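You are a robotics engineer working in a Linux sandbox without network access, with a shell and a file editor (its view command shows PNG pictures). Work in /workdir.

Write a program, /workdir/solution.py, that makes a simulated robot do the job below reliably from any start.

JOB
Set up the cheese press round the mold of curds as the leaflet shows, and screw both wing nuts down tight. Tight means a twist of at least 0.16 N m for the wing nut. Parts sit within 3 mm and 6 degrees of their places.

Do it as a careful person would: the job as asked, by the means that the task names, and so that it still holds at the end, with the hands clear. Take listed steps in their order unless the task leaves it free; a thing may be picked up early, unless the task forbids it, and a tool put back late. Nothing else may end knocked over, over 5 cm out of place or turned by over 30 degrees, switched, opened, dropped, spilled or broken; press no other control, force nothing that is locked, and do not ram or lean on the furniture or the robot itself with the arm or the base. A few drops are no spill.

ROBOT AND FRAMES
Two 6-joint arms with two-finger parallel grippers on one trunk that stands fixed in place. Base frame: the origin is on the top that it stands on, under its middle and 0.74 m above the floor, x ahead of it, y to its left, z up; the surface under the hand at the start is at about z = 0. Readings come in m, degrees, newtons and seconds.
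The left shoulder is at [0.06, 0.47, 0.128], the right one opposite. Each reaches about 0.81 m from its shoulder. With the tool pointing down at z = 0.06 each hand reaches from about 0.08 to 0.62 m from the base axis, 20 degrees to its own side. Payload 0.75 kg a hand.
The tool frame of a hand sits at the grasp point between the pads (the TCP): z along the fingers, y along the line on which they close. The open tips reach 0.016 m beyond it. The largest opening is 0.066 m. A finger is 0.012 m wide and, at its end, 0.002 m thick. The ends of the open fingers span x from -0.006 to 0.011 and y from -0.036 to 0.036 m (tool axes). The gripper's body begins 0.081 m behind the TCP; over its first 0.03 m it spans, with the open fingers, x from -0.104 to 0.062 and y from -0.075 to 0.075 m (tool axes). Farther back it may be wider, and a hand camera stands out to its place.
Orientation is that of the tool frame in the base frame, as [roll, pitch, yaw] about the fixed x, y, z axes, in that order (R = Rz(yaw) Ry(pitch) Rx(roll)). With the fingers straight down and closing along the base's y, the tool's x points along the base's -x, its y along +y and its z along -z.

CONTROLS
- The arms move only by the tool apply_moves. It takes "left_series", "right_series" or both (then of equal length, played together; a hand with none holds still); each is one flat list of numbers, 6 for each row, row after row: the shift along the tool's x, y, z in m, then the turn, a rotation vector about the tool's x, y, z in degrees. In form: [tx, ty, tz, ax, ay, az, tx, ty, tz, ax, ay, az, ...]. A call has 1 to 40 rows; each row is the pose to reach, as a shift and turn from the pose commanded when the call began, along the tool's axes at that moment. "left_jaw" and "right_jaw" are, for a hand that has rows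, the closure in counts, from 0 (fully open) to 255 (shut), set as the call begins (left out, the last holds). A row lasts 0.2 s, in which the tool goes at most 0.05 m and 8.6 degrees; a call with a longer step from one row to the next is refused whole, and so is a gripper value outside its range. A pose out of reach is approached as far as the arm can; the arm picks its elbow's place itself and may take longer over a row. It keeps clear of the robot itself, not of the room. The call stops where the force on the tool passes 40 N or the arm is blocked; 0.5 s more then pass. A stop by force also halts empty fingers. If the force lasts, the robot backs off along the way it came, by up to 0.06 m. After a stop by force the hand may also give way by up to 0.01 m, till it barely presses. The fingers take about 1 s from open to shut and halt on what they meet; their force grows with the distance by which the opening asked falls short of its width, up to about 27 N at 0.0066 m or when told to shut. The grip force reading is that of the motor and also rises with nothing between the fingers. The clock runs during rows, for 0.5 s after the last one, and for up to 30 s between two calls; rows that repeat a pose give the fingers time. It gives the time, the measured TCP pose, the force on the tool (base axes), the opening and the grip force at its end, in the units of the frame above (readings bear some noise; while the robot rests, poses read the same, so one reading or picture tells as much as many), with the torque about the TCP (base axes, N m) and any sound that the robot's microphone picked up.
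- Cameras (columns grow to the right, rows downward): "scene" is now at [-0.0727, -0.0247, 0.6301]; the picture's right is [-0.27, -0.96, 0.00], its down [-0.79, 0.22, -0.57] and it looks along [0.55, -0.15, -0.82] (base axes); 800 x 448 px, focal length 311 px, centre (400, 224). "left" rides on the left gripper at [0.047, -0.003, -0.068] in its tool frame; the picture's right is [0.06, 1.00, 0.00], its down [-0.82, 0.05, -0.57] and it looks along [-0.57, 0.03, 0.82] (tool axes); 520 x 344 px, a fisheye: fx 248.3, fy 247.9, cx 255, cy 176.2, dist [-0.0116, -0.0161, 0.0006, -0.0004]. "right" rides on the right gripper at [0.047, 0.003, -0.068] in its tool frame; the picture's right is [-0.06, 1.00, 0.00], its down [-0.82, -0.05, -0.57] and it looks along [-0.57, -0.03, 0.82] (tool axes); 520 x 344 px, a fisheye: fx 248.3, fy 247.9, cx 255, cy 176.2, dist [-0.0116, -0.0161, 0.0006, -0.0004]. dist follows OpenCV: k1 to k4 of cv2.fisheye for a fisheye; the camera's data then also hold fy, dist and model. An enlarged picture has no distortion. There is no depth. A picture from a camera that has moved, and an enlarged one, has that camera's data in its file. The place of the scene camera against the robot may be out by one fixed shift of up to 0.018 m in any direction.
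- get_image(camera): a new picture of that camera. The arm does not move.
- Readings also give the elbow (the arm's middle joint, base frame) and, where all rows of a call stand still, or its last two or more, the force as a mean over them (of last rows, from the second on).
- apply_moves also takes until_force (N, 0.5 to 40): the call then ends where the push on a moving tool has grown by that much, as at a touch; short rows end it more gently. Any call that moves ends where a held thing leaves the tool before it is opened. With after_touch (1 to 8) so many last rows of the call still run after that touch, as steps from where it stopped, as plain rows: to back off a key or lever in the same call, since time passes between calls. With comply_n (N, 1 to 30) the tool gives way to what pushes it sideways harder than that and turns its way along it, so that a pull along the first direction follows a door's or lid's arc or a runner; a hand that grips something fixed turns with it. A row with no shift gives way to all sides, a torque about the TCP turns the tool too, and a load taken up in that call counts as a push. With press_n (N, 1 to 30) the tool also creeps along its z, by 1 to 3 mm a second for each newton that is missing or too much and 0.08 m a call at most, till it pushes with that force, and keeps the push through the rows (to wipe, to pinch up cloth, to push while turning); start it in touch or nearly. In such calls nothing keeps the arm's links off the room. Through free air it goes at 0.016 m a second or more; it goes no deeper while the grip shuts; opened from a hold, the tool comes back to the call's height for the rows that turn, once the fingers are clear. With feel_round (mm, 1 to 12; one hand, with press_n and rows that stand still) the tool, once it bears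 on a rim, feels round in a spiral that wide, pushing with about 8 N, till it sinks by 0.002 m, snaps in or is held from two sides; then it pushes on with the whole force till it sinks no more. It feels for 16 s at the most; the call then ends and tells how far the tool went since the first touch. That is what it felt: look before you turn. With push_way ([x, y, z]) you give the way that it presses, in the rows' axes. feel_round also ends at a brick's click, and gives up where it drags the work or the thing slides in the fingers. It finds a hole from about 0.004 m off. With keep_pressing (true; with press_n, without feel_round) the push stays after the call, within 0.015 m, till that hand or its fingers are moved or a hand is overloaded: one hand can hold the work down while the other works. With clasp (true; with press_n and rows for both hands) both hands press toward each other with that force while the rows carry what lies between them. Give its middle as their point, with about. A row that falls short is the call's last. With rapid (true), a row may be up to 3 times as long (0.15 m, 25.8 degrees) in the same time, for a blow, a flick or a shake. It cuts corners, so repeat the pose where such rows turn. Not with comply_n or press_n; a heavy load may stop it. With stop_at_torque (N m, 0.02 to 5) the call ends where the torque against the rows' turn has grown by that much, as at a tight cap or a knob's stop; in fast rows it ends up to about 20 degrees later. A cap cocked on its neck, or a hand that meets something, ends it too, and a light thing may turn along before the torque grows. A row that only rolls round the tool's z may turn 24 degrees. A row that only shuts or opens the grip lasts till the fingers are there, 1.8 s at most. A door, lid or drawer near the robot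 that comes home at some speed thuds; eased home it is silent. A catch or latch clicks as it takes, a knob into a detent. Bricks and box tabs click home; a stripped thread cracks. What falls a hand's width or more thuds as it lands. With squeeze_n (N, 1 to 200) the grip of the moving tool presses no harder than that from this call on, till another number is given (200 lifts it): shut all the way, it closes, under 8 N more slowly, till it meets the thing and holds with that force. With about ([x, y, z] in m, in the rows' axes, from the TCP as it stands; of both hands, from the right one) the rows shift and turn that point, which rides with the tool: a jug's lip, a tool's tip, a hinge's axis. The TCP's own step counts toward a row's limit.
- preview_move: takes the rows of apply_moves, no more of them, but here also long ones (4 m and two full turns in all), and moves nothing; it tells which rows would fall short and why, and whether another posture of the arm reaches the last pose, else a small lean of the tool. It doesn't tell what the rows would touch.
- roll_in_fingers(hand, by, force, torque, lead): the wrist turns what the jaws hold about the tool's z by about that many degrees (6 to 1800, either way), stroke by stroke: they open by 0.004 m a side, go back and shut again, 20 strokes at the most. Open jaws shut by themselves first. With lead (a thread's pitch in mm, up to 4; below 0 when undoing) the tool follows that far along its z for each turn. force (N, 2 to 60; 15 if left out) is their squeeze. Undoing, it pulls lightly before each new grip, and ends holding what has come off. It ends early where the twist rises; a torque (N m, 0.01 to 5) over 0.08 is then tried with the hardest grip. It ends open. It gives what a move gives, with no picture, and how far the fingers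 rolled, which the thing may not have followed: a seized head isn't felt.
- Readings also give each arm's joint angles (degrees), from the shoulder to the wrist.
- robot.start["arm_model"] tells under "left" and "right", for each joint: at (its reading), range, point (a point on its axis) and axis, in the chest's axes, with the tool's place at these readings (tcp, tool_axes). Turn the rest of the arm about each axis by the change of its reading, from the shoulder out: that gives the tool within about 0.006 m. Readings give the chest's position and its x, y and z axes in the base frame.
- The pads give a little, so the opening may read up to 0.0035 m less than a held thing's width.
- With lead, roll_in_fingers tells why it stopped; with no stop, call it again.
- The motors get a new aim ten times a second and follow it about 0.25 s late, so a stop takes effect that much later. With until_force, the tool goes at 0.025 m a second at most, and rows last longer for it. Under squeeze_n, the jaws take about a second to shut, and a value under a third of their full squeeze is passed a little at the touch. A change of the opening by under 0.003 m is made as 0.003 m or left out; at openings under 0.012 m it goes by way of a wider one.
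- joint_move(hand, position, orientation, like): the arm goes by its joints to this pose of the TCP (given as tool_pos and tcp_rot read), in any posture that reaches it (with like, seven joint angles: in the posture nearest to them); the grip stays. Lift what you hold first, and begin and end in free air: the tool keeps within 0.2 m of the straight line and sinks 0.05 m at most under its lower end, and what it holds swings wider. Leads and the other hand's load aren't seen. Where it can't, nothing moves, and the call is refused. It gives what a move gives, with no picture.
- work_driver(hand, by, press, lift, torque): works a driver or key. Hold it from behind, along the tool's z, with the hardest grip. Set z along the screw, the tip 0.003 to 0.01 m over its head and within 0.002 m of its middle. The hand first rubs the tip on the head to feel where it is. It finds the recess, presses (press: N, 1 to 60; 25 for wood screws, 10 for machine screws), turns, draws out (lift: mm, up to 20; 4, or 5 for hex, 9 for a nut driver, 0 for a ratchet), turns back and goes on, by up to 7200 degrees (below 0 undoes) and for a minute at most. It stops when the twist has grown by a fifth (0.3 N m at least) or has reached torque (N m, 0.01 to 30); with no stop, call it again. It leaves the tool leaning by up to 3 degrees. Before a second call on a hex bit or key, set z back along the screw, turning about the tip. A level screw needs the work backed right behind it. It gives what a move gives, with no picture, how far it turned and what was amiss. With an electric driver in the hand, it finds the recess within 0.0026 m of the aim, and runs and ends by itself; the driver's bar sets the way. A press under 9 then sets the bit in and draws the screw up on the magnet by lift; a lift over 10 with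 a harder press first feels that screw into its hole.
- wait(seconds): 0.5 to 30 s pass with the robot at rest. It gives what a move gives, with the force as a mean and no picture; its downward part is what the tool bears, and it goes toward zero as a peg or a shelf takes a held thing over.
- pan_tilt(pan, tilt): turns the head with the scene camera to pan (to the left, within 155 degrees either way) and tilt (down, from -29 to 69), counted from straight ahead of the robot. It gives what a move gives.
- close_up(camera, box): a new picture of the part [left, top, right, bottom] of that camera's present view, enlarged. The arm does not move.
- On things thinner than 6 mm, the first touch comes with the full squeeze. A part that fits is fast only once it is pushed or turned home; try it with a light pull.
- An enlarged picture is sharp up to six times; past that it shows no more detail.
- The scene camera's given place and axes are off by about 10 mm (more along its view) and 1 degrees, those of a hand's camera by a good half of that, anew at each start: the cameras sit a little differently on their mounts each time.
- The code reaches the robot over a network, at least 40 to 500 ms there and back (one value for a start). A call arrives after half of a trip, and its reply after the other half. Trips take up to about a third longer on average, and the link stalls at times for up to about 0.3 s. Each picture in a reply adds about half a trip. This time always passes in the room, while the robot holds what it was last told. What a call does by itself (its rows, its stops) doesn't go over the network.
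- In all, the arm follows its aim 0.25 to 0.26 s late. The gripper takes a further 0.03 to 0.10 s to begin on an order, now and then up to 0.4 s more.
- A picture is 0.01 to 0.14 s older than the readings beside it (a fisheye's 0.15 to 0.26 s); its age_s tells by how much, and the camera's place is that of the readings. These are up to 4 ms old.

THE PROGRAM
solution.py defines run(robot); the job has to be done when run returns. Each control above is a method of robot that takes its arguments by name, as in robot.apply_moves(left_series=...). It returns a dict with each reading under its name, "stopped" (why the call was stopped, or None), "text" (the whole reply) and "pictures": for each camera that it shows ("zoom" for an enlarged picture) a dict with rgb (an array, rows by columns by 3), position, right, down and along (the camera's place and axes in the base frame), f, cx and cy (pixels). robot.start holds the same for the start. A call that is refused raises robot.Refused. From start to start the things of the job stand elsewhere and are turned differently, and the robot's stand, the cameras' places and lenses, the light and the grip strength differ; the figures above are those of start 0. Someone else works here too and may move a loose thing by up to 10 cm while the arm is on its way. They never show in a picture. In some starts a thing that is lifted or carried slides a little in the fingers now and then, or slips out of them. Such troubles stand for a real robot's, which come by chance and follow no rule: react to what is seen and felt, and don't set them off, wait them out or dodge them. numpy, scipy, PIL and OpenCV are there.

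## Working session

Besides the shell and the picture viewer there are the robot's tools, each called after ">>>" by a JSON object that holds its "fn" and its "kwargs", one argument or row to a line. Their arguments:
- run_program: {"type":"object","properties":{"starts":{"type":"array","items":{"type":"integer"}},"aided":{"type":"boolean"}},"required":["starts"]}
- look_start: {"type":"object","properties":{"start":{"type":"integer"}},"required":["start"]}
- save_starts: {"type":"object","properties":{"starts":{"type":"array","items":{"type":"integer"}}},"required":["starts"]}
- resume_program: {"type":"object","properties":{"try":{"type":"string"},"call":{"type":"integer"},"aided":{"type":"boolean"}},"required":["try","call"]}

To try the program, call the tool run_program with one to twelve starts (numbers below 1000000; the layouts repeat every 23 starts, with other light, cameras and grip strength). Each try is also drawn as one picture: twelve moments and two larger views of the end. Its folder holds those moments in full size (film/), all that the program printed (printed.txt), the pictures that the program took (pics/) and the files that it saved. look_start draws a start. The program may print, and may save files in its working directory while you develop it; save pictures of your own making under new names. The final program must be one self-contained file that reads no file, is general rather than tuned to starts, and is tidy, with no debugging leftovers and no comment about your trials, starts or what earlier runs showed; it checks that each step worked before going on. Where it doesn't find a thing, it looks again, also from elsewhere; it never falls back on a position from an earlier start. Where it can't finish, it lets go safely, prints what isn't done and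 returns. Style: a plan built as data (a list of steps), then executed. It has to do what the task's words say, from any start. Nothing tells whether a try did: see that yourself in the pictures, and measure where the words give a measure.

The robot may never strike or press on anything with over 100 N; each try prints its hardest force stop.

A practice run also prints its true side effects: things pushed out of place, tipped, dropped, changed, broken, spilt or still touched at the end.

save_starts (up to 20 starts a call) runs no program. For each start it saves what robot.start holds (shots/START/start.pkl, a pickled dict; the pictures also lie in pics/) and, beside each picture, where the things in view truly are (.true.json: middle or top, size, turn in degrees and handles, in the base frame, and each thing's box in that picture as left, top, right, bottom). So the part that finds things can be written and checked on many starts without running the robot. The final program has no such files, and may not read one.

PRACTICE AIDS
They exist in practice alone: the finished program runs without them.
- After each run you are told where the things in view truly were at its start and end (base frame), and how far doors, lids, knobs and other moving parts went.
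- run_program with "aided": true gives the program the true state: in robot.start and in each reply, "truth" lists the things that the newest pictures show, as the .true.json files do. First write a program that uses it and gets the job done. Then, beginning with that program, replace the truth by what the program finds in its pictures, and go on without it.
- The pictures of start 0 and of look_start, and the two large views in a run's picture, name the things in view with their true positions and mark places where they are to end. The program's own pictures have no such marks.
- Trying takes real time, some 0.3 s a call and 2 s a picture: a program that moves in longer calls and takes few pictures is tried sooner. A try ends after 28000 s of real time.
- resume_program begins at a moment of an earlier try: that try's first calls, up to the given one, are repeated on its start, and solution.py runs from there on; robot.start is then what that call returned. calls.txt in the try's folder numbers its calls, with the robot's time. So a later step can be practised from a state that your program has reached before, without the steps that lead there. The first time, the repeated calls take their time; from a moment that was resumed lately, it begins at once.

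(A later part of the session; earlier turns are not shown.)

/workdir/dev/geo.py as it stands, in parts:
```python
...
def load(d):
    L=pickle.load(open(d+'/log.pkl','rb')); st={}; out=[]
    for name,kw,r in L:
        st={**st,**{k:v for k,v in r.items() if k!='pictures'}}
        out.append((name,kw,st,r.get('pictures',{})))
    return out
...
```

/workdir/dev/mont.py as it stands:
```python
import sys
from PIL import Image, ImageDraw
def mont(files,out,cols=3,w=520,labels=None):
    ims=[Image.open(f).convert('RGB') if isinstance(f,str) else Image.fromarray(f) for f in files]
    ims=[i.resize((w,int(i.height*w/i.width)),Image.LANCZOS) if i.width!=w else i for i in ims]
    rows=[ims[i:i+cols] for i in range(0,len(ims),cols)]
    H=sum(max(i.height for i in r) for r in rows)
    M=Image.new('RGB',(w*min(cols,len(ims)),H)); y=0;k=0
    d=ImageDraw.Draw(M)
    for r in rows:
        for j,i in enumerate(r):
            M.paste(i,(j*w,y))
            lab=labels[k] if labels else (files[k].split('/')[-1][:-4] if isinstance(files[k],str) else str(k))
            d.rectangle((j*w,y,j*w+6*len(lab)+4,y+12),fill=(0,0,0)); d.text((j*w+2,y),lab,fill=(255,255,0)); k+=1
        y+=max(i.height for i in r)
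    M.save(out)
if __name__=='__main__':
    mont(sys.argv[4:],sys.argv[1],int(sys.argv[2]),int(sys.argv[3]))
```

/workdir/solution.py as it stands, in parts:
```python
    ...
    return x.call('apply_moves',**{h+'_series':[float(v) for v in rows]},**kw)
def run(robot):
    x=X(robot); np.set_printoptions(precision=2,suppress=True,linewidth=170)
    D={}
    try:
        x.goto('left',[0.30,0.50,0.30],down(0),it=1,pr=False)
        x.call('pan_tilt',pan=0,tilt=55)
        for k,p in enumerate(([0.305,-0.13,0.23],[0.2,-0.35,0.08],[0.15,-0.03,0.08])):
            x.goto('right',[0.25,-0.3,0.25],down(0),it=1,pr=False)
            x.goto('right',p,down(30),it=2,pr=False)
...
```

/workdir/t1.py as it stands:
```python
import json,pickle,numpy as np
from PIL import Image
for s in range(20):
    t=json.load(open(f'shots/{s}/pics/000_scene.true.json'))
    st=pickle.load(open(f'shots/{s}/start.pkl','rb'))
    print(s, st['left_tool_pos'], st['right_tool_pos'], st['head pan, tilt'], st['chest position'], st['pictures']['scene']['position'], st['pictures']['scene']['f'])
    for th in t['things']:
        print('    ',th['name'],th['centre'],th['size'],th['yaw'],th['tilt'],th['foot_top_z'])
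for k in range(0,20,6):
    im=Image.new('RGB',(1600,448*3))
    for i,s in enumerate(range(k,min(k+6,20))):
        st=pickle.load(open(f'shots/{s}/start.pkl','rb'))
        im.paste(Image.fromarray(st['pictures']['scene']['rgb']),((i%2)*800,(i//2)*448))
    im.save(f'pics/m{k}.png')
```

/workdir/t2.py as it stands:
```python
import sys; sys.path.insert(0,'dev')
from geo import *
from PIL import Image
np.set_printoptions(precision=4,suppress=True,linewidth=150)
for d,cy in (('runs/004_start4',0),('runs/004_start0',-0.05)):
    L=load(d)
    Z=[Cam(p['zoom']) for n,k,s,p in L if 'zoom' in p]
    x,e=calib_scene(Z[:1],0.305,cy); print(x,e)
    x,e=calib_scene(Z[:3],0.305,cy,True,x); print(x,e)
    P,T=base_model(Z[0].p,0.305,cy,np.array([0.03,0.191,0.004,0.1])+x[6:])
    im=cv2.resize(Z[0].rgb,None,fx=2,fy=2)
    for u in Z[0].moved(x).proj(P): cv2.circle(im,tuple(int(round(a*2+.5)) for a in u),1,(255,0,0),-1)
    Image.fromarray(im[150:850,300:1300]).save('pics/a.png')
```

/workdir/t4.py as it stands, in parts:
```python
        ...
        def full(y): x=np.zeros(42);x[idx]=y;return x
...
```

```bash
cd /workdir; d=$(ls -d runs/* | tail -1); python3 - <<EOF
import pickle,numpy as np,cv2
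D=pickle.load(open('$d/stair.pkl','rb'))
M=np.full((3*250,6*250,3),255,np.uint8)
for k in D:
    T=D[k]
    for j in range(6):
        P=np.c_[125+T[:,j]*55+250*j,125-T[:,6+j]*55+250*k].astype(np.int32)
        cv2.polylines(M,[P[:48]],False,(255,0,0),1,cv2.LINE_AA)
        for p in P[:48]: cv2.circle(M,tuple(int(a) for a in p),1,(0,0,0),-1)
        for p in P[48:]: cv2.circle(M,tuple(int(a) for a in p),2,(0,0,255),-1)
        cv2.rectangle(M,(250*j+70,250*k+70),(250*j+180,250*k+180),(200,200,200))
    np.set_printoptions(precision=2,suppress=True,linewidth=170)
    print((T[48:,:6]-T[48:,6:])[[0,1,2,3,4,5,8,9,11,12]])
cv2.imwrite('pics/b.png',M)
EOF
python3 dev/mont.py pics/a.png 3 533 $(ls $d/pics/*zoom.png)
```

```text
[[ 0.41  0.13 -0.19 -0.    0.38  0.2 ]
 [ 0.01 -1.17  0.47 -0.3  -0.04 -0.21]
 [ 0.15  0.13 -0.08  0.23  0.29 -0.2 ]
 [ 0.02 -1.46  0.74 -0.38 -0.09 -0.21]
 [ 0.32  0.23 -0.38 -0.18  0.49  0.08]
 [-0.07 -1.24  0.79 -0.29 -0.15 -0.01]
 [ 0.3   0.05 -0.11  0.    0.26  0.09]
 [ 0.   -0.92  0.8  -0.4  -0.25 -0.12]
 [ 0.06 -1.16  1.18 -0.37 -0.44 -0.11]
 [ 0.09 -1.06  0.98 -0.4  -0.44 -0.1 ]]
[[ 0.33  0.03 -0.6   0.11 -0.22  0.4 ]
 [ 0.28 -0.36  0.6  -0.52 -1.23  0.71]
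 [ 0.69  0.01 -0.61  0.22 -0.12  0.92]
 [ 0.31 -0.58  0.4  -0.59 -0.82  0.7 ]
 [ 0.34  0.15 -0.61  0.15 -0.25  0.61]
 [ 0.4  -0.48  0.31 -0.32 -0.61  0.79]
 [ 0.02  0.21 -0.69  0.42 -0.21 -0.09]
 [ 0.   -0.19  0.2  -0.3  -0.72  0.3 ]
 [ 0.09 -0.67  0.61  0.   -0.92  0.31]
 [ 0.23 -0.6   0.49  0.01 -0.89  0.5 ]]
[[-0.14 -0.35  0.5   0.28  0.38  0.21]
 [-0.58 -1.89  1.02 -0.22  0.12 -0.39]
 [-0.07 -0.21  0.18  0.31  0.5   0.  ]
 [-0.52 -1.77  1.04 -0.4   0.15 -0.1 ]
 [-0.49 -0.01  0.1   0.29  0.51 -0.39]
 [-0.63 -1.8   1.16 -0.2  -0.02 -0.58]
 [-0.15 -0.58  0.49  0.07  0.48  0.2 ]
 [-0.5  -1.55  1.62 -0.29 -0.21 -0.29]
 [-0.46 -1.52  1.16 -0.23  0.18 -0.31]
 [-0.44 -1.47  1.06 -0.23  0.26 -0.31]]
```

View /workdir/pics/b.png

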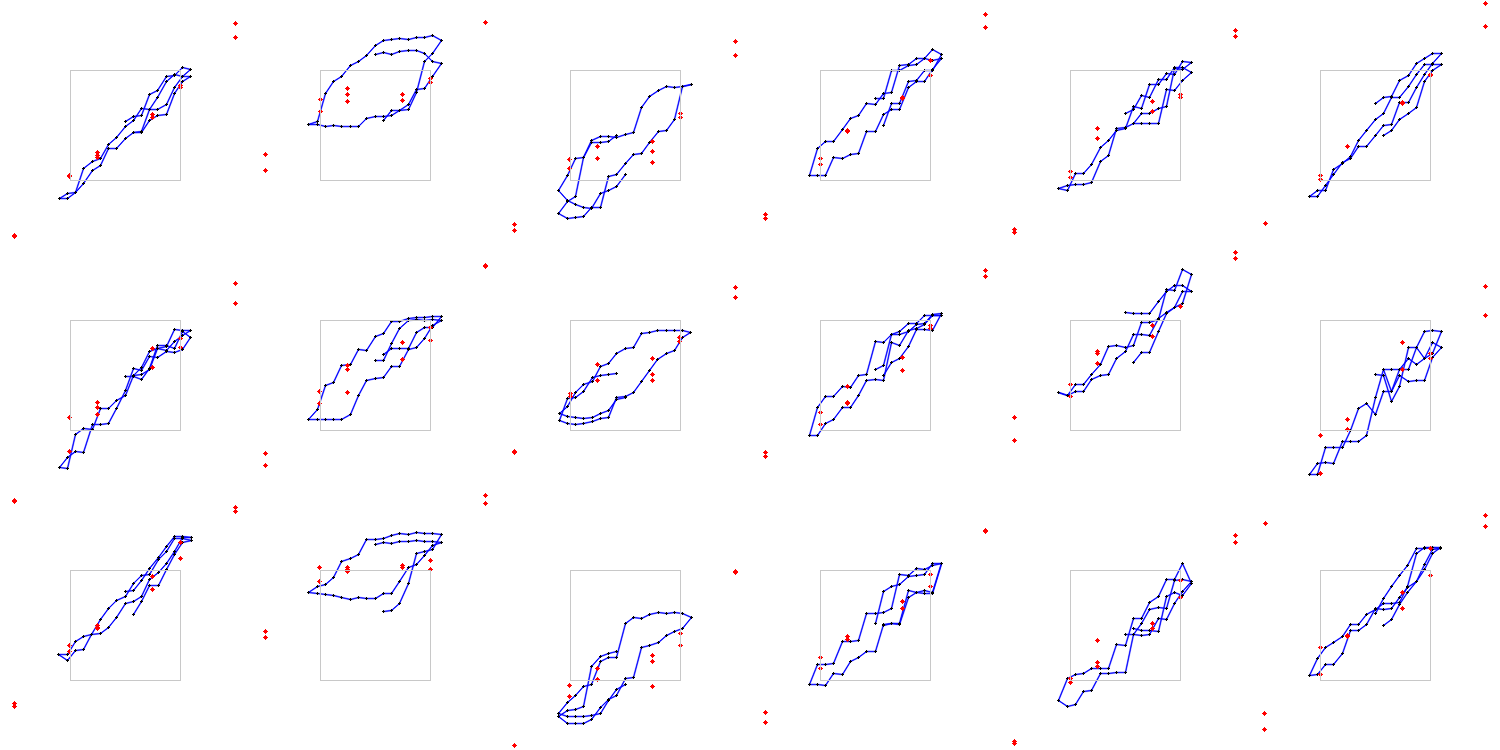

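View /workdir/pics/a.png

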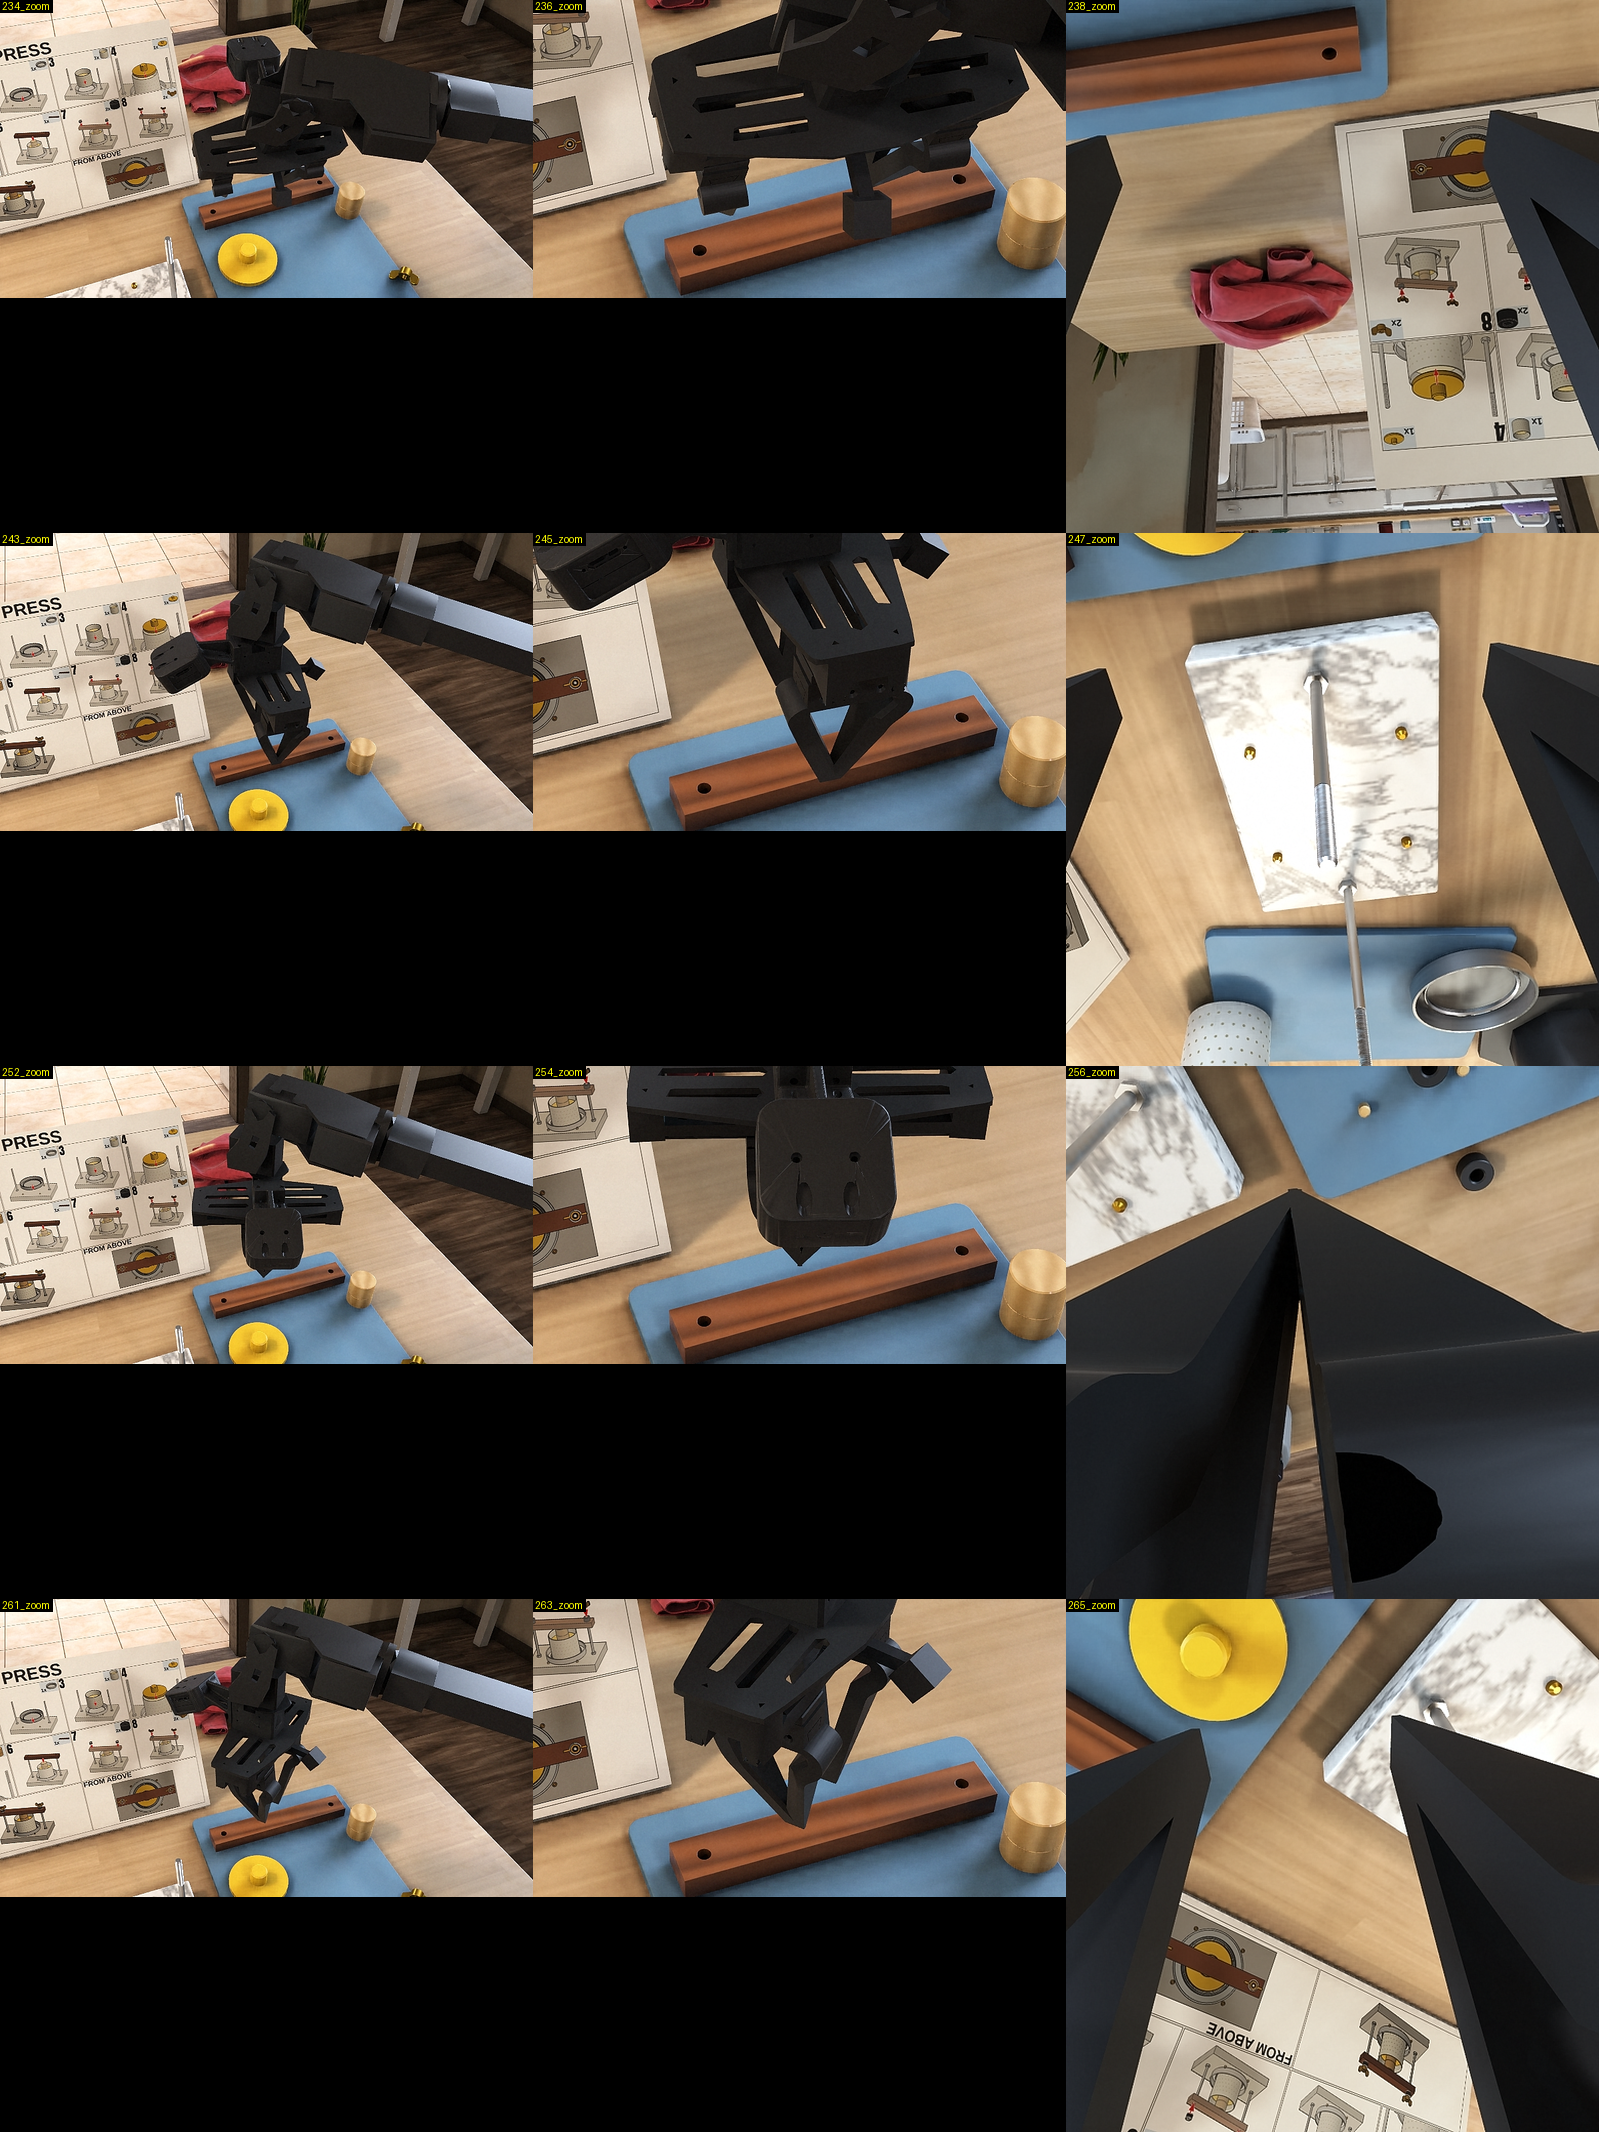

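```bash
cd /workdir; mkdir -p src; rm -f t1.py t2.py t6.py; mv t3.py t4.py t5.py dev/
cat > src/a_math.py <<'EOF'
"""Sets up the cheese press as its leaflet shows and screws both wing nuts tight.

The joint readings are some degrees off, so the arms and the cameras are first calibrated on the
press itself. Each part is then found in the pictures, stood upright if it lies, measured in the
fingers, lowered onto its place and checked there. Lengths are in metres, angles in radians, and a
pose is a 4 x 4 matrix in the base frame.
"""
import itertools

import cv2
import numpy as np
from scipy.optimize import least_squares
from scipy.spatial.transform import Rotation

MM = 1e-3
DEG = np.pi / 180
UP = np.array([0.0, 0.0, 1.0])


class Setback(Exception):
    """An attempt did not work; the step may be tried again."""


# ---------------------------------------------------------------- poses

def unit(v):
    v = np.asarray(v, float)
    return v / (np.linalg.norm(v, axis=-1, keepdims=True) + 1e-12)


def pose(rotation=np.eye(3), position=(0, 0, 0)):
    rotation, position = np.asarray(rotation, float), np.asarray(position, float)
    T = np.zeros(np.broadcast_shapes(rotation.shape[:-2], position.shape[:-1]) + (4, 4))
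    T[..., :3, :3], T[..., :3, 3], T[..., 3, 3] = rotation, position, 1
    return T


def shift(x=0.0, y=0.0, z=0.0):
    return pose(position=np.stack(np.broadcast_arrays(x, y, z), -1))


def turn(axis, angle):
    """The pose turned about 'x', 'y' or 'z'; the angle may be an array."""
    i, j = {'x': (1, 2), 'y': (2, 0), 'z': (0, 1)}[axis]
    T = np.tile(np.eye(4), np.shape(angle) + (1, 1))
    T[..., i, i] = T[..., j, j] = np.cos(angle)
    T[..., j, i], T[..., i, j] = np.sin(angle), -np.sin(angle)
    return T


def inverse(T):
    return np.linalg.inv(T)


def carry(T, points):
    """Points, given in the frame of a pose (or of each of several), in the frame around it."""
    return np.asarray(points) @ np.swapaxes(T[..., :3, :3], -1, -2) + (
        T[:3, 3] if T.ndim == 2 else T[..., None, :3, 3])


def nudged(T, step):
    """The pose shifted by step[:3] and turned about its own origin by step[3:]."""
    return pose(cv2.Rodrigues(np.array(step[3:], float))[0] @ T[:3, :3], T[:3, 3] + step[:3])


def difference(T, origin):
    """The step that nudges origin to T."""
    spin = Rotation.from_matrix(T[..., :3, :3] @ origin[:3, :3].T).as_rotvec()
    return np.concatenate([T[..., :3, 3] - origin[:3, 3], spin], -1)


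def facing(position, z, x):
    """The pose whose z axis is z and whose x axis is as near to x as it can be."""
    z = unit(z)
    y = unit(np.cross(z, x))
    return pose(np.stack([np.cross(y, z), y, z], -1), position)


def heading(T):
    return np.arctan2(T[1, 0], T[0, 0])


def tilt(T):
    return np.arccos(np.clip(T[2, 2], -1, 1))


def wrapped(angle, period=2 * np.pi):
    return (angle + period / 2) % period - period / 2
EOF
cat > src/b_view.py <<'EOF'


# ---------------------------------------------------------------- pictures

def sample(image, pixels):
    """The image's interpolated values at an array of (column, row) places."""
    flat = pixels.reshape(-1, 2).astype(np.float32)
    padded = np.concatenate([flat, np.zeros((1024 - len(flat) % 1024, 2), np.float32)])
    values = cv2.remap(image, padded.reshape(-1, 1024, 2), None, cv2.INTER_LINEAR,
                       borderMode=cv2.BORDER_REPLICATE)
    return values.reshape((-1,) + image.shape[2:])[:len(flat)].reshape(pixels.shape[:-1] + image.shape[2:])


def blurred(image, sigma):
    return cv2.GaussianBlur(image, (0, 0), sigma)


def peak(before, at, after):
    """Where the parabola through three neighbouring values has its top."""
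    return np.clip(0.5 * (before - after) / np.minimum(before - 2 * at + after, -1e-9), -1, 1)


def camera_pose(picture):
    axes = np.array([picture['right'], picture['down'], picture['along']], float).T
    return pose(Rotation.from_matrix(axes).as_matrix(), picture['position'])


class View:
    """An undistorted picture with the pose of its camera."""

    def __init__(self, picture, T):
        self.T = T
        self.f = float(picture['f'])
        self.centre = np.array([picture['cx'], picture['cy']], float) - 0.5
        self.rgb = blurred(np.asarray(picture['rgb'], np.float32), 0.7)
        self.size = np.array(self.rgb.shape[1::-1])
        self.shades = np.log(self.rgb + 20)

    @property
    def eye(self):
        return self.T[:3, 3]

    def project(self, points, T=None):
        T = self.T if T is None else T
        local = (points - T[:3, 3]) @ T[:3, :3]
        return local[..., :2] / np.maximum(local[..., 2:], 1e-3) * self.f + self.centre

    def rays(self, pixels, T=None):
        T = self.T if T is None else T
        flat = (pixels - self.centre) / self.f
        return np.concatenate([flat, np.ones_like(flat[..., :1])], -1) @ T[:3, :3].T

    def on_level(self, pixels, z, T=None):
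        """Where the pixels' rays meet the level z."""
        T = self.T if T is None else T
        rays = self.rays(pixels, T)
        return T[:3, 3] + rays * (z - T[2, 3]) / np.minimum(rays[..., 2:], -1e-3)

    def shows(self, points, border=2):
        pixels = self.project(points)
        return np.all((pixels > border) & (pixels < self.size - 1 - border), -1)

    def scale(self, point):
        """Pixels to the metre at a point."""
        return self.f / max((point - self.eye) @ self.T[:3, 2], 1e-3)

    def across(self, points, tangents):
        """The pixels of points on lines, and the lines' normals in the picture."""
        pixels = self.project(points)
        along = unit(self.project(points + 0.1 * MM * tangents) - pixels)
        return pixels, np.stack([along[..., 1], -along[..., 0]], -1)

    def edges(self, points, tangents, reach):
        """The best edge within reach (pixels) of each point: its pixel, its normal and its contrast."""
        pixels, normals = self.across(points, tangents)
        steps = np.arange(-np.ceil(reach) - 1.5, np.ceil(reach) + 1.6, 0.5)
        sideways = normals[:, None, None, ::-1] * [1, -1] * np.arange(-2, 3)[:, None]
        strips = pixels[:, None, None] + normals[:, None, None] * steps[:, None, None] + sideways
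        slopes = sample(self.shades, strips)
        slopes = slopes[:, 2:] - slopes[:, :-2]
        steps = steps[1:-1]
        contrast = np.linalg.norm(slopes.mean(2), axis=-1) - 0.5 * np.linalg.norm(slopes.std(2), axis=-1)
        crest = np.zeros_like(contrast, bool)
        crest[:, 1:-1] = (contrast[:, 1:-1] >= contrast[:, :-2]) & (contrast[:, 1:-1] > contrast[:, 2:])
        merit = crest * np.sqrt(np.maximum(contrast, 0)) * np.exp(-0.7 * (steps / reach) ** 2)
        i, k = np.arange(len(points)), np.clip(merit.argmax(1), 1, len(steps) - 2)
        offsets = steps[k] + 0.5 * peak(contrast[i, k - 1], contrast[i, k], contrast[i, k + 1])
        return pixels + normals * offsets[:, None], normals, contrast[i, k] * crest[i, k]
EOF
cat > src/c_shape.py <<'EOF'


# ---------------------------------------------------------------- shapes

def outside(a, b):
    """The signed distance from a solid, given those from two square-meeting bounds of it."""
    return np.hypot(np.maximum(a, 0), np.maximum(b, 0)) + np.minimum(np.maximum(a, b), 0)


def line(a, b, spacing):
    """Points along a line, and their tangents."""
    a, b = np.asarray(a, float), np.asarray(b, float)
    count = max(1, int(np.linalg.norm(b - a) / spacing))
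    return a + (b - a) * (np.arange(count)[:, None] + 0.5) / count, np.tile(unit(b - a), (count, 1))


def joined(pieces):
    return tuple(np.concatenate(column) for column in zip(*pieces))


class Tube:
    """An upright cylinder, with a bore if inner is not zero."""

    def __init__(self, inner, outer, bottom, top, at=(0, 0)):
        self.inner, self.outer, self.bottom, self.top = inner, outer, bottom, top
        self.at = np.array([*at, 0.0])

    def distance(self, points):
        radius = np.hypot(points[..., 0] - self.at[0], points[..., 1] - self.at[1])
        sideways = np.maximum(radius - self.outer, self.inner - radius if self.inner else -np.inf)
        return outside(sideways, np.maximum(self.bottom - points[..., 2], points[..., 2] - self.top))

    def circle(self, radius, z, spacing):
        angles = np.linspace(0, 2 * np.pi, max(12, int(2 * np.pi * radius / spacing)), endpoint=False)
        spokes = np.stack([np.cos(angles), np.sin(angles), 0 * angles], -1)
        return self.at + radius * spokes + z * UP, np.cross(UP, spokes)

    def outline(self, eye, spacing):
        pieces = [self.circle(radius, z, spacing)
                  for radius in (self.inner, self.outer) if radius for z in (self.bottom, self.top)]
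        toward = (eye - self.at) * [1, 1, 0]
        cosine = self.outer / max(np.linalg.norm(toward), 1e-9)
        for side in (-1, 1) if cosine < 1 else ():
            spoke = cosine * unit(toward) + side * np.sqrt(1 - cosine ** 2) * np.cross(UP, unit(toward))
            foot = self.at + self.outer * spoke
            pieces.append(line(foot + self.bottom * UP, foot + self.top * UP, spacing))
        return joined(pieces)

    def skin(self, spacing):
        levels = np.linspace(self.bottom, self.top, 2 + int((self.top - self.bottom) / spacing))
        return np.concatenate([self.circle(self.outer, z, spacing)[0] for z in levels])


class Prism:
    """A convex polygon (anticlockwise, in x and y) drawn out along z, in a frame of its own."""

    def __init__(self, corners, bottom, top, T=np.eye(4)):
        self.corners, self.bottom, self.top, self.T = np.array(corners, float), bottom, top, T
        sides = unit(np.roll(self.corners, -1, 0) - self.corners)
        self.normals = sides[:, ::-1] * [1, -1]
        self.reaches = (self.normals * self.corners).sum(1)

    def distance(self, points):
        local = (points - self.T[:3, 3]) @ self.T[:3, :3]
        sideways = (local[..., :2] @ self.normals.T - self.reaches).max(-1)
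        return outside(sideways, np.maximum(self.bottom - local[..., 2], local[..., 2] - self.top))

    def outline(self, eye, spacing):
        pieces = []
        for a, b in zip(self.corners, np.roll(self.corners, -1, 0)):
            pieces += [line([*a, z], [*b, z], spacing) for z in (self.bottom, self.top)]
            if self.top - self.bottom > 5 * MM:
                pieces.append(line([*a, self.bottom], [*a, self.top], spacing))
        points, tangents = joined(pieces)
        return carry(self.T, points), tangents @ self.T[:3, :3].T

    def skin(self, spacing):
        return self.outline(None, spacing)[0]


def block(length, width, bottom, top, T=np.eye(4)):
    return Prism(np.array([[-1, -1], [1, -1], [1, 1], [-1, 1]]) * [length / 2, width / 2], bottom, top, T)


class Body:
    """Solids at a pose. Marks are solids that add edges but no bulk, such as holes."""

    def __init__(self, name, solids, T=np.eye(4), marks=()):
        self.name, self.solids, self.T, self.marks = name, solids, T, marks

    def at(self, T):
        return Body(self.name, self.solids, T, self.marks)

    def distance(self, points):
        local = (points - self.T[:3, 3]) @ self.T[:3, :3]
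        return np.min([solid.distance(local) for solid in self.solids], 0)

    def skin(self, spacing):
        return carry(self.T, np.concatenate([solid.skin(spacing) for solid in self.solids]))

    def outline(self, eye, spacing, others=()):
        """Points and tangents of the edges that can be seen from the eye."""
        local_eye = carry(inverse(self.T), eye)
        points, tangents = joined([s.outline(local_eye, spacing) for s in (*self.solids, *self.marks)])
        points, tangents = carry(self.T, points), tangents @ self.T[:3, :3].T
        seen = ~hidden(points, eye, [self], -0.15 * MM)
        seen[seen] = ~hidden(points[seen], eye, others, -0.15 * MM)
        return points[seen], tangents[seen]


def hidden(points, eye, bodies, margin):
    """Which of the points have one of the bodies between themselves and the eye."""
    rays, length = unit(eye - points), np.linalg.norm(eye - points, axis=-1)
    gone, blocked = np.full(len(points), 0.4 * MM), np.zeros(len(points), bool)
    active = np.arange(len(points) if len(bodies) else 0)
    for step in range(40):
        if not len(active):
            break
        ahead = points[active] + rays[active] * gone[active, None]
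        room = np.min([body.distance(ahead) for body in bodies], 0)
        blocked[active] = room < margin
        gone[active] += np.maximum(room, 0.6 * MM + 0.03 * MM * step)
        active = active[~blocked[active] & (gone[active] < length[active])]
    return blocked
EOF
cat > src/d_arm.py <<'EOF'


# ---------------------------------------------------------------- arms

JOINTS = [0, 1, 3, 4, 5, 6]
TOOL_AXES = pose([[0, 0, 1], [0, 1, 0], [-1, 0, 0]])
ELBOW_CRANK = np.arctan2(0.06, 0.3)
DEAD_BAND = np.array([0.1, 0.3, 0.4, 0.22, 0.18, 0.1]) * DEG
DEAD_BAND_BY_REACH = np.array([0, 1.1, 0, 0, 0, 0]) * DEG
OPENING = 0.066


class Arm:
    """One arm. Its joint angles are the true ones: the motors' readings plus calibrated offsets."""

    def __init__(self, robot, side):
        self.robot, self.side, self.readings = robot, side, robot.start
        model = robot.start['arm_model'][side]
        self.outward = 1 if side == 'left' else -1
        self.signs = np.array([-self.outward, 1, 1] * 2)
        self.signs[[3, 4, 5]] = -self.outward, 1, -self.outward
        self.limits = np.sort(np.array(model['range'])[JOINTS] * self.signs[:, None], 1) * DEG
        shoulder, elbow, wrist = np.array(model['point'])[[1, 3, 5]]
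        self.shoulder = shoulder + np.round(robot.start['chest position'], 3)
        self.links = [np.linalg.norm(link) for link in (elbow - shoulder, wrist - elbow, model['tcp'] - wrist)]
        self.offsets = np.zeros(6)
        self.lens = robot.start['pictures'][side]
        self.given_mount = inverse(self.given_pose()) @ camera_pose(self.lens)
        self.mount = self.given_mount
        self.play = np.zeros(6)

    def frames(self, q):
        """The frames at the elbow, at the wrist and at the tool."""
        a = np.moveaxis(np.asarray(q), -1, 0)
        upper, fore, hand = self.links
        elbow = (pose(position=self.shoulder) @ turn('z', a[0]) @ turn('y', a[1] + ELBOW_CRANK) @ shift(z=upper)
                 @ turn('y', a[2] - ELBOW_CRANK - np.pi / 2))
        wrist = elbow @ shift(fore) @ turn('x', a[3]) @ turn('y', a[4])
        return elbow, wrist, wrist @ turn('x', a[5]) @ shift(hand) @ TOOL_AXES

    def forward(self, q):
        return self.frames(q)[2]

    def solve(self, T):
        """The joint angles for tool poses, not a number where they are out of reach."""
        upper, fore, hand = self.links
        x, y, z = np.moveaxis(T[..., :3, 3] - hand * T[..., :3, 2] - self.shoulder, -1, 0)
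        waist, level = np.arctan2(y, x), np.hypot(x, y)
        cosine = (level ** 2 + z ** 2 - upper ** 2 - fore ** 2) / (2 * upper * fore)
        bend = np.arccos(np.where(np.abs(cosine) <= 1, cosine, np.nan))
        lean = np.arctan2(level, z) - np.arctan2(fore * np.sin(bend), upper + fore * np.cos(bend))
        rest = turn('y', np.pi / 2 - lean - bend) @ turn('z', -waist) @ T @ TOOL_AXES.T
        return np.stack([waist, lean - ELBOW_CRANK, bend + ELBOW_CRANK,
                         np.arctan2(rest[..., 1, 0], -rest[..., 2, 0]),
                         np.arccos(np.clip(rest[..., 0, 0], -1, 1)),
                         np.arctan2(rest[..., 0, 1], rest[..., 0, 2])], -1)

    def leeway(self, q):
        """How far joint angles are from the limits, a stretched elbow and a straight wrist."""
        motors = q - self.offsets
        low = np.maximum(self.limits[:, 0], np.array([-180, -180, 24, -180, 12, -180]) * DEG)
        return np.nan_to_num(np.minimum(motors - low, self.limits[:, 1] - motors).min(-1), nan=-1.0)

    def given_pose(self):
        turned = Rotation.from_euler('xyz', self.readings[self.side + '_tcp_rot'], degrees=True)
        return pose(turned.as_matrix(), self.readings[self.side + '_tool_pos'])

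    @property
    def q(self):
        return self.solve(self.given_pose()) + self.offsets

    @property
    def T(self):
        return self.forward(self.q)

    @property
    def gap(self):
        return self.readings[self.side + '_finger_gap']

    def dead_band(self, q):
        wrist = self.frames(q)[1][..., :2, 3]
        reach = np.linalg.norm(wrist - self.shoulder[:2], axis=-1, keepdims=True)
        return DEAD_BAND + DEAD_BAND_BY_REACH * np.maximum(reach - 0.18, 0)

    def send(self, path, gap=None, **options):
        """One call that takes the joints along a path, leading each by its friction."""
        before, band = self.q, self.dead_band(self.q)
        plays, play, last = [], self.play, before
        for q in path:
            moving = np.abs(q - last) > 0.06 * DEG
            play, last = np.where(moving, np.sign(q - last), play), np.where(moving, q, last)
            plays.append(play)
        start = before + self.play * band
        aims = path + np.array(plays) * self.dead_band(path)
        steps = inverse(self.forward(start - self.offsets)) @ self.forward(aims - self.offsets)
        rows = difference(steps, np.eye(4)) / ([1] * 3 + [DEG] * 3)
        options[self.side + '_series'] = rows.ravel().tolist()
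        if gap is not None:
            options[self.side + '_jaw'] = int(round(255 * (1 - np.clip(gap / OPENING, 0, 1))))
        self.readings = self.robot.apply_moves(**options)
        moved = self.q - before
        lag = np.clip((aims[-1] - self.q) / self.dead_band(self.q), -1, 1)
        self.play = np.where((np.abs(moved) > 0.25 * DEG) & (moved * play > 0), play, lag)
        return self.readings['stopped']
EOF
cat > dev/rec.py <<'EOF'


# ---- dev recorder
import pickle, time as _time, traceback
class Rec:
    def __init__(s, robot):
        s._r = robot; s.start = robot.start; s.Refused = robot.Refused; s.log = [('start', {}, robot.start)]
    def __getattr__(s, name):
        def f(**kw):
            try:
                r = getattr(s._r, name)(**kw)
            except s.Refused as e:
                s.log.append((name, kw, {'refused': str(e)})); raise
            s.log.append((name, kw, r)); return r
        return f
    def save(s):
        out = []
        for n, k, r in s.log:
            r = dict(r)
            r['pictures'] = {c: {**p, 'rgb': cv2.imencode('.jpg', np.asarray(p['rgb']), [1, 96])[1] if False else None} for c, p in r.get('pictures', {}).items()}
            out.append((n, k, r))
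        pickle.dump(out, open('log.pkl', 'wb'))
def run(robot):
    np.set_printoptions(precision=2, suppress=True, linewidth=170)
    rec = Rec(robot)
    try:
        main(rec)
    except Exception:
        print(traceback.format_exc())
    finally:
        rec.save()
EOF
cat > dev/build.py <<'EOF'
import sys,glob
def source(): return ''.join(open(f).read() for f in sorted(glob.glob('/workdir/src/*.py')))
if __name__=='__main__':
    s=source()
    if len(sys.argv)>1:
        s=s.replace('def run(robot)','def main(robot)')+open('/workdir/dev/rec.py').read()
        for f in sys.argv[1:]:
            if f!='rec': s+='\n'+open(f).read()
    open('/workdir/solution.py','w').write(s); compile(s,'solution.py','exec'); print(len(s.splitlines()),'lines')
EOF
cat > dev/e1.py <<'EOF'
def main(robot):
    a=Arm(robot,'right'); l=Arm(robot,'left')
    for x in(a,l): print(x.q*x.signs/DEG, robot.start[x.side+'_joint angles'], x.links, difference(x.T,x.given_pose()))
    def go(T,n=1,pr=True):
        for i in range(n):
            q=a.solve(T); N=int(np.ceil(max(np.abs(q-a.q).max()/(4*DEG),1)))
            a.send(a.q+(q-a.q)*np.linspace(0,1,N+1)[1:,None])
            if pr: print('   ',difference(a.T,T)/([MM]*3+[DEG]*3),(a.q-q)/DEG,a.play)
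    def D(p,yaw): return pose(position=p)@turn('z',yaw*DEG)@turn('y',np.pi)
    go(D([0.25,-0.3,0.25],30))
    for p in([0.305,-0.13,0.23],[0.2,-0.35,0.08],[0.15,-0.03,0.1],[0.24,0.0,0.22]):
        go(D([0.2,-0.25,0.25],30),pr=False)
        print(p);go(D(p,30),6)
        print('zero');
        for i in range(4):
            a.readings=robot.apply_moves(right_series=[0.]*6); print('   ',difference(a.T,D(p,30))/([MM]*3+[DEG]*3))
        print('down')
        for k in range(1,6): go(D(np.array(p)-[0,0,0.004*k],30))
    for b in([0,0,520,344],[60,0,460,300],[100,0,420,240],[200,0,300,100],[240,120,270,150],[0,100,100,200]):
        try:
            r=robot.close_up(camera='right',box=b); z=r['pictures']['zoom']; print(b,z['f'],z['cx'],z['cy'],z['rgb'].shape)
        except robot.Refused as e: print(b,e)
EOF
python3 dev/build.py dev/e1.py
```

```text
458 lines
```

>>> {"fn": "run_program", "kwargs": {
  "starts": [0],
  "aided": true
}}

```text
start 0: the program ran to its end; ended at 69 s after 71 calls; force stops 0; side effects: none; picture: runs/006_start0/film.png
truly, at the start (base frame, m): drip pan middle [0.174, 0.251, 0.02], turned -39.0 degrees; cheese mold middle [0.464, 0.299, 0.053], turned -140.0 degrees; follower disc middle [0.444, -0.352, 0.026], turned -7.0 degrees; pusher block middle [0.336, -0.332, 0.035], turned 160.0 degrees; cross bar middle [0.433, -0.45, 0.02], turned -177.0 degrees; thrust collar middle [0.19, -0.469, 0.011], turned 99.0 degrees; thrust collar middle [0.292, -0.275, 0.017], turned -153.0 degrees; wing nut middle [0.168, -0.239, 0.009], turned -91.0 degrees; wing nut middle [0.191, -0.34, 0.009], turned 61.0 degrees; blue cutting board middle [0.349, 0.299, 0.005], turned -87.0 degrees; blue peg board middle [0.363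, -0.337, 0.009], turned -88.0 degrees
truly, at the end (base frame, m): drip pan middle [0.174, 0.251, 0.02], turned -39.0 degrees; cheese mold middle [0.464, 0.299, 0.053], turned -140.0 degrees; follower disc middle [0.444, -0.352, 0.026], turned -7.0 degrees; pusher block middle [0.336, -0.332, 0.035], turned 160.0 degrees; cross bar middle [0.433, -0.45, 0.02], turned -177.0 degrees; thrust collar middle [0.19, -0.469, 0.011], turned 99.0 degrees; thrust collar middle [0.292, -0.275, 0.017], turned -153.0 degrees; wing nut middle [0.168, -0.239, 0.009], turned -91.0 degrees; wing nut middle [0.191, -0.34, 0.009], turned 61.0 degrees; cheese press base middle [0.305, -0.05, 0.095], turned -90.0 degrees; blue cutting board middle [0.349, 0.299, 0.005], turned -87.0 degrees; blue peg board middle [0.363, -0.337, 0.009], turned -88.0 degrees; cheese press leaflet middle [0.645, -0.05, 0.133], turned -90.0 degrees
  -0.1  -0.48 -0.16  0.2 ]
    [ 0.8  -0.3  -0.   -0.48 -0.16  0.2 ]
    [ 0.8  -0.2   0.   -0.48 -0.16  0.2 ]
    [ 0.8  -0.1   0.1  -0.4  -0.11  0.2 ]
down
    [-1.  -0.  -1.5  0.   0.  -0.3] [ 0.13  0.05  0.22  0.   -0.27  0.43] [-0.25  0.91  1.    1.   -1.    1.  ]
    [-1.2  -0.3  -0.7  -0.19  0.12  0.1 ] [ 0.11  0.08  0.02  0.09  0.11 -0.02] [-1.    1.    0.95  0.6  -1.   -1.  ]
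    [-0.1   0.2   0.2   0.22  0.01  0.  ] [-0.01 -0.12  0.15  0.06 -0.24 -0.03] [-0.92  1.    1.   -1.   -1.   -0.72]
    [0.   0.1  0.7  0.22 0.01 0.  ] [-0.02 -0.16  0.12  0.06 -0.17 -0.04] [-0.69  1.    1.   -1.   -1.   -0.27]
    [ 1.4  -0.6  -1.1  -0.21 -0.24 -0.  ] [-0.07  0.12  0.04 -0.29  0.    0.03] [-0.    1.    1.   -1.   -1.   -0.61]
[0.24, 0.0, 0.22]
    [-0.    0.3  -2.3  -0.62 -0.13  0.3 ] [ 0.15  0.54 -0.47 -0.35  0.47 -0.24] [ 1.  1. -1. -1.  1.  1.]
    [-0.2   1.7  -4.4  -0.45 -0.03  0.1 ] [ 0.16  0.64 -0.24 -0.19  0.01  0.02] [-1. -1.  1.  1. -1.  1.]
    [ 0.3  -0.3  -0.3   0.11  0.41 -0.2 ] [-0.21 -0.03  0.12  0.43 -0.04  0.09] [-1.   -1.    1.    1.   -0.78  0.09]
    [ 0.8  -0.2   1.8   0.1  -0.17 -0.1 ] [-0.04  0.   -0.35 -0.13  0.2   0.03] [ 1. -1. -1. -1. -1. -1.]
    [-0.6  -0.5   0.1  -0.09 -0.05  0.1 ] [ 0.07 -0.15  0.24 -0.08 -0.02 -0.04] [ 0.26 -0.78  1.    1.   -0.86 -0.56]
    [-0.5   1.    3.4   0.6  -0.23  0.2 ] [ 0.09 -0.22 -0.29 -0.   -0.13 -0.11] [-1.    1.   -1.    1.   -0.14  0.52]
zero
    [-0.5   1.1   3.6   0.6  -0.23  0.2 ]
    [-0.5   1.2   3.6   0.6  -0.23  0.2 ]
    [-0.4   1.3   3.7   0.6  -0.23  0.2 ]
    [-0.4   1.3   3.7   0.6  -0.23  0.2 ]
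down
    [-0.2  -0.5  -2.6  -0.32  0.16  0.  ] [-0.01  0.05  0.43  0.03 -0.12 -0.01] [-0.88 -1.    1.    0.84 -1.    1.  ]
    [-0.1   0.2   0.8  -0.1   0.17 -0.1 ] [-0.03  0.28 -0.63  0.13  0.51  0.1 ] [-0.56 -1.    1.    0.26 -1.    0.04]
    [-0.2   0.3  -0.8   0.14 -0.04 -0.1 ] [ 0.03 -0.13  0.38  0.01 -0.39  0.13] [-0.84 -1.    1.   -1.   -1.   -1.  ]
    [ 0.5   0.1   0.2   0.14 -0.04  0.  ] [-0.05 -0.06  0.06  0.02 -0.14 -0.05] [-0.29 -0.92  1.   -1.   -1.   -0.48]
    [ 0.8  -0.6   0.2  -0.17 -0.1  -0.1 ] [-0.05  0.06 -0.14 -0.16  0.21  0.03] [ 0.19 -1.    1.   -0.29 -1.   -0.75]
[0, 0, 520, 344] 121.3 259.8 259.8 (520, 520, 3)
[60, 0, 460, 300] 144.3 210.3 309.3 (520, 520, 3)
[100, 0, 420, 240] 256.3 246.8 365.3 (520, 520, 3)
[200, 0, 300, 100] 900.0 283.5 805.9 (520, 520, 3)
[240, 120, 270, 150] 1939.8 259.8 587.1 (520, 520, 3)
[0, 100, 100, 200] 423.6 829.3 348.1 (520, 520, 3)
```

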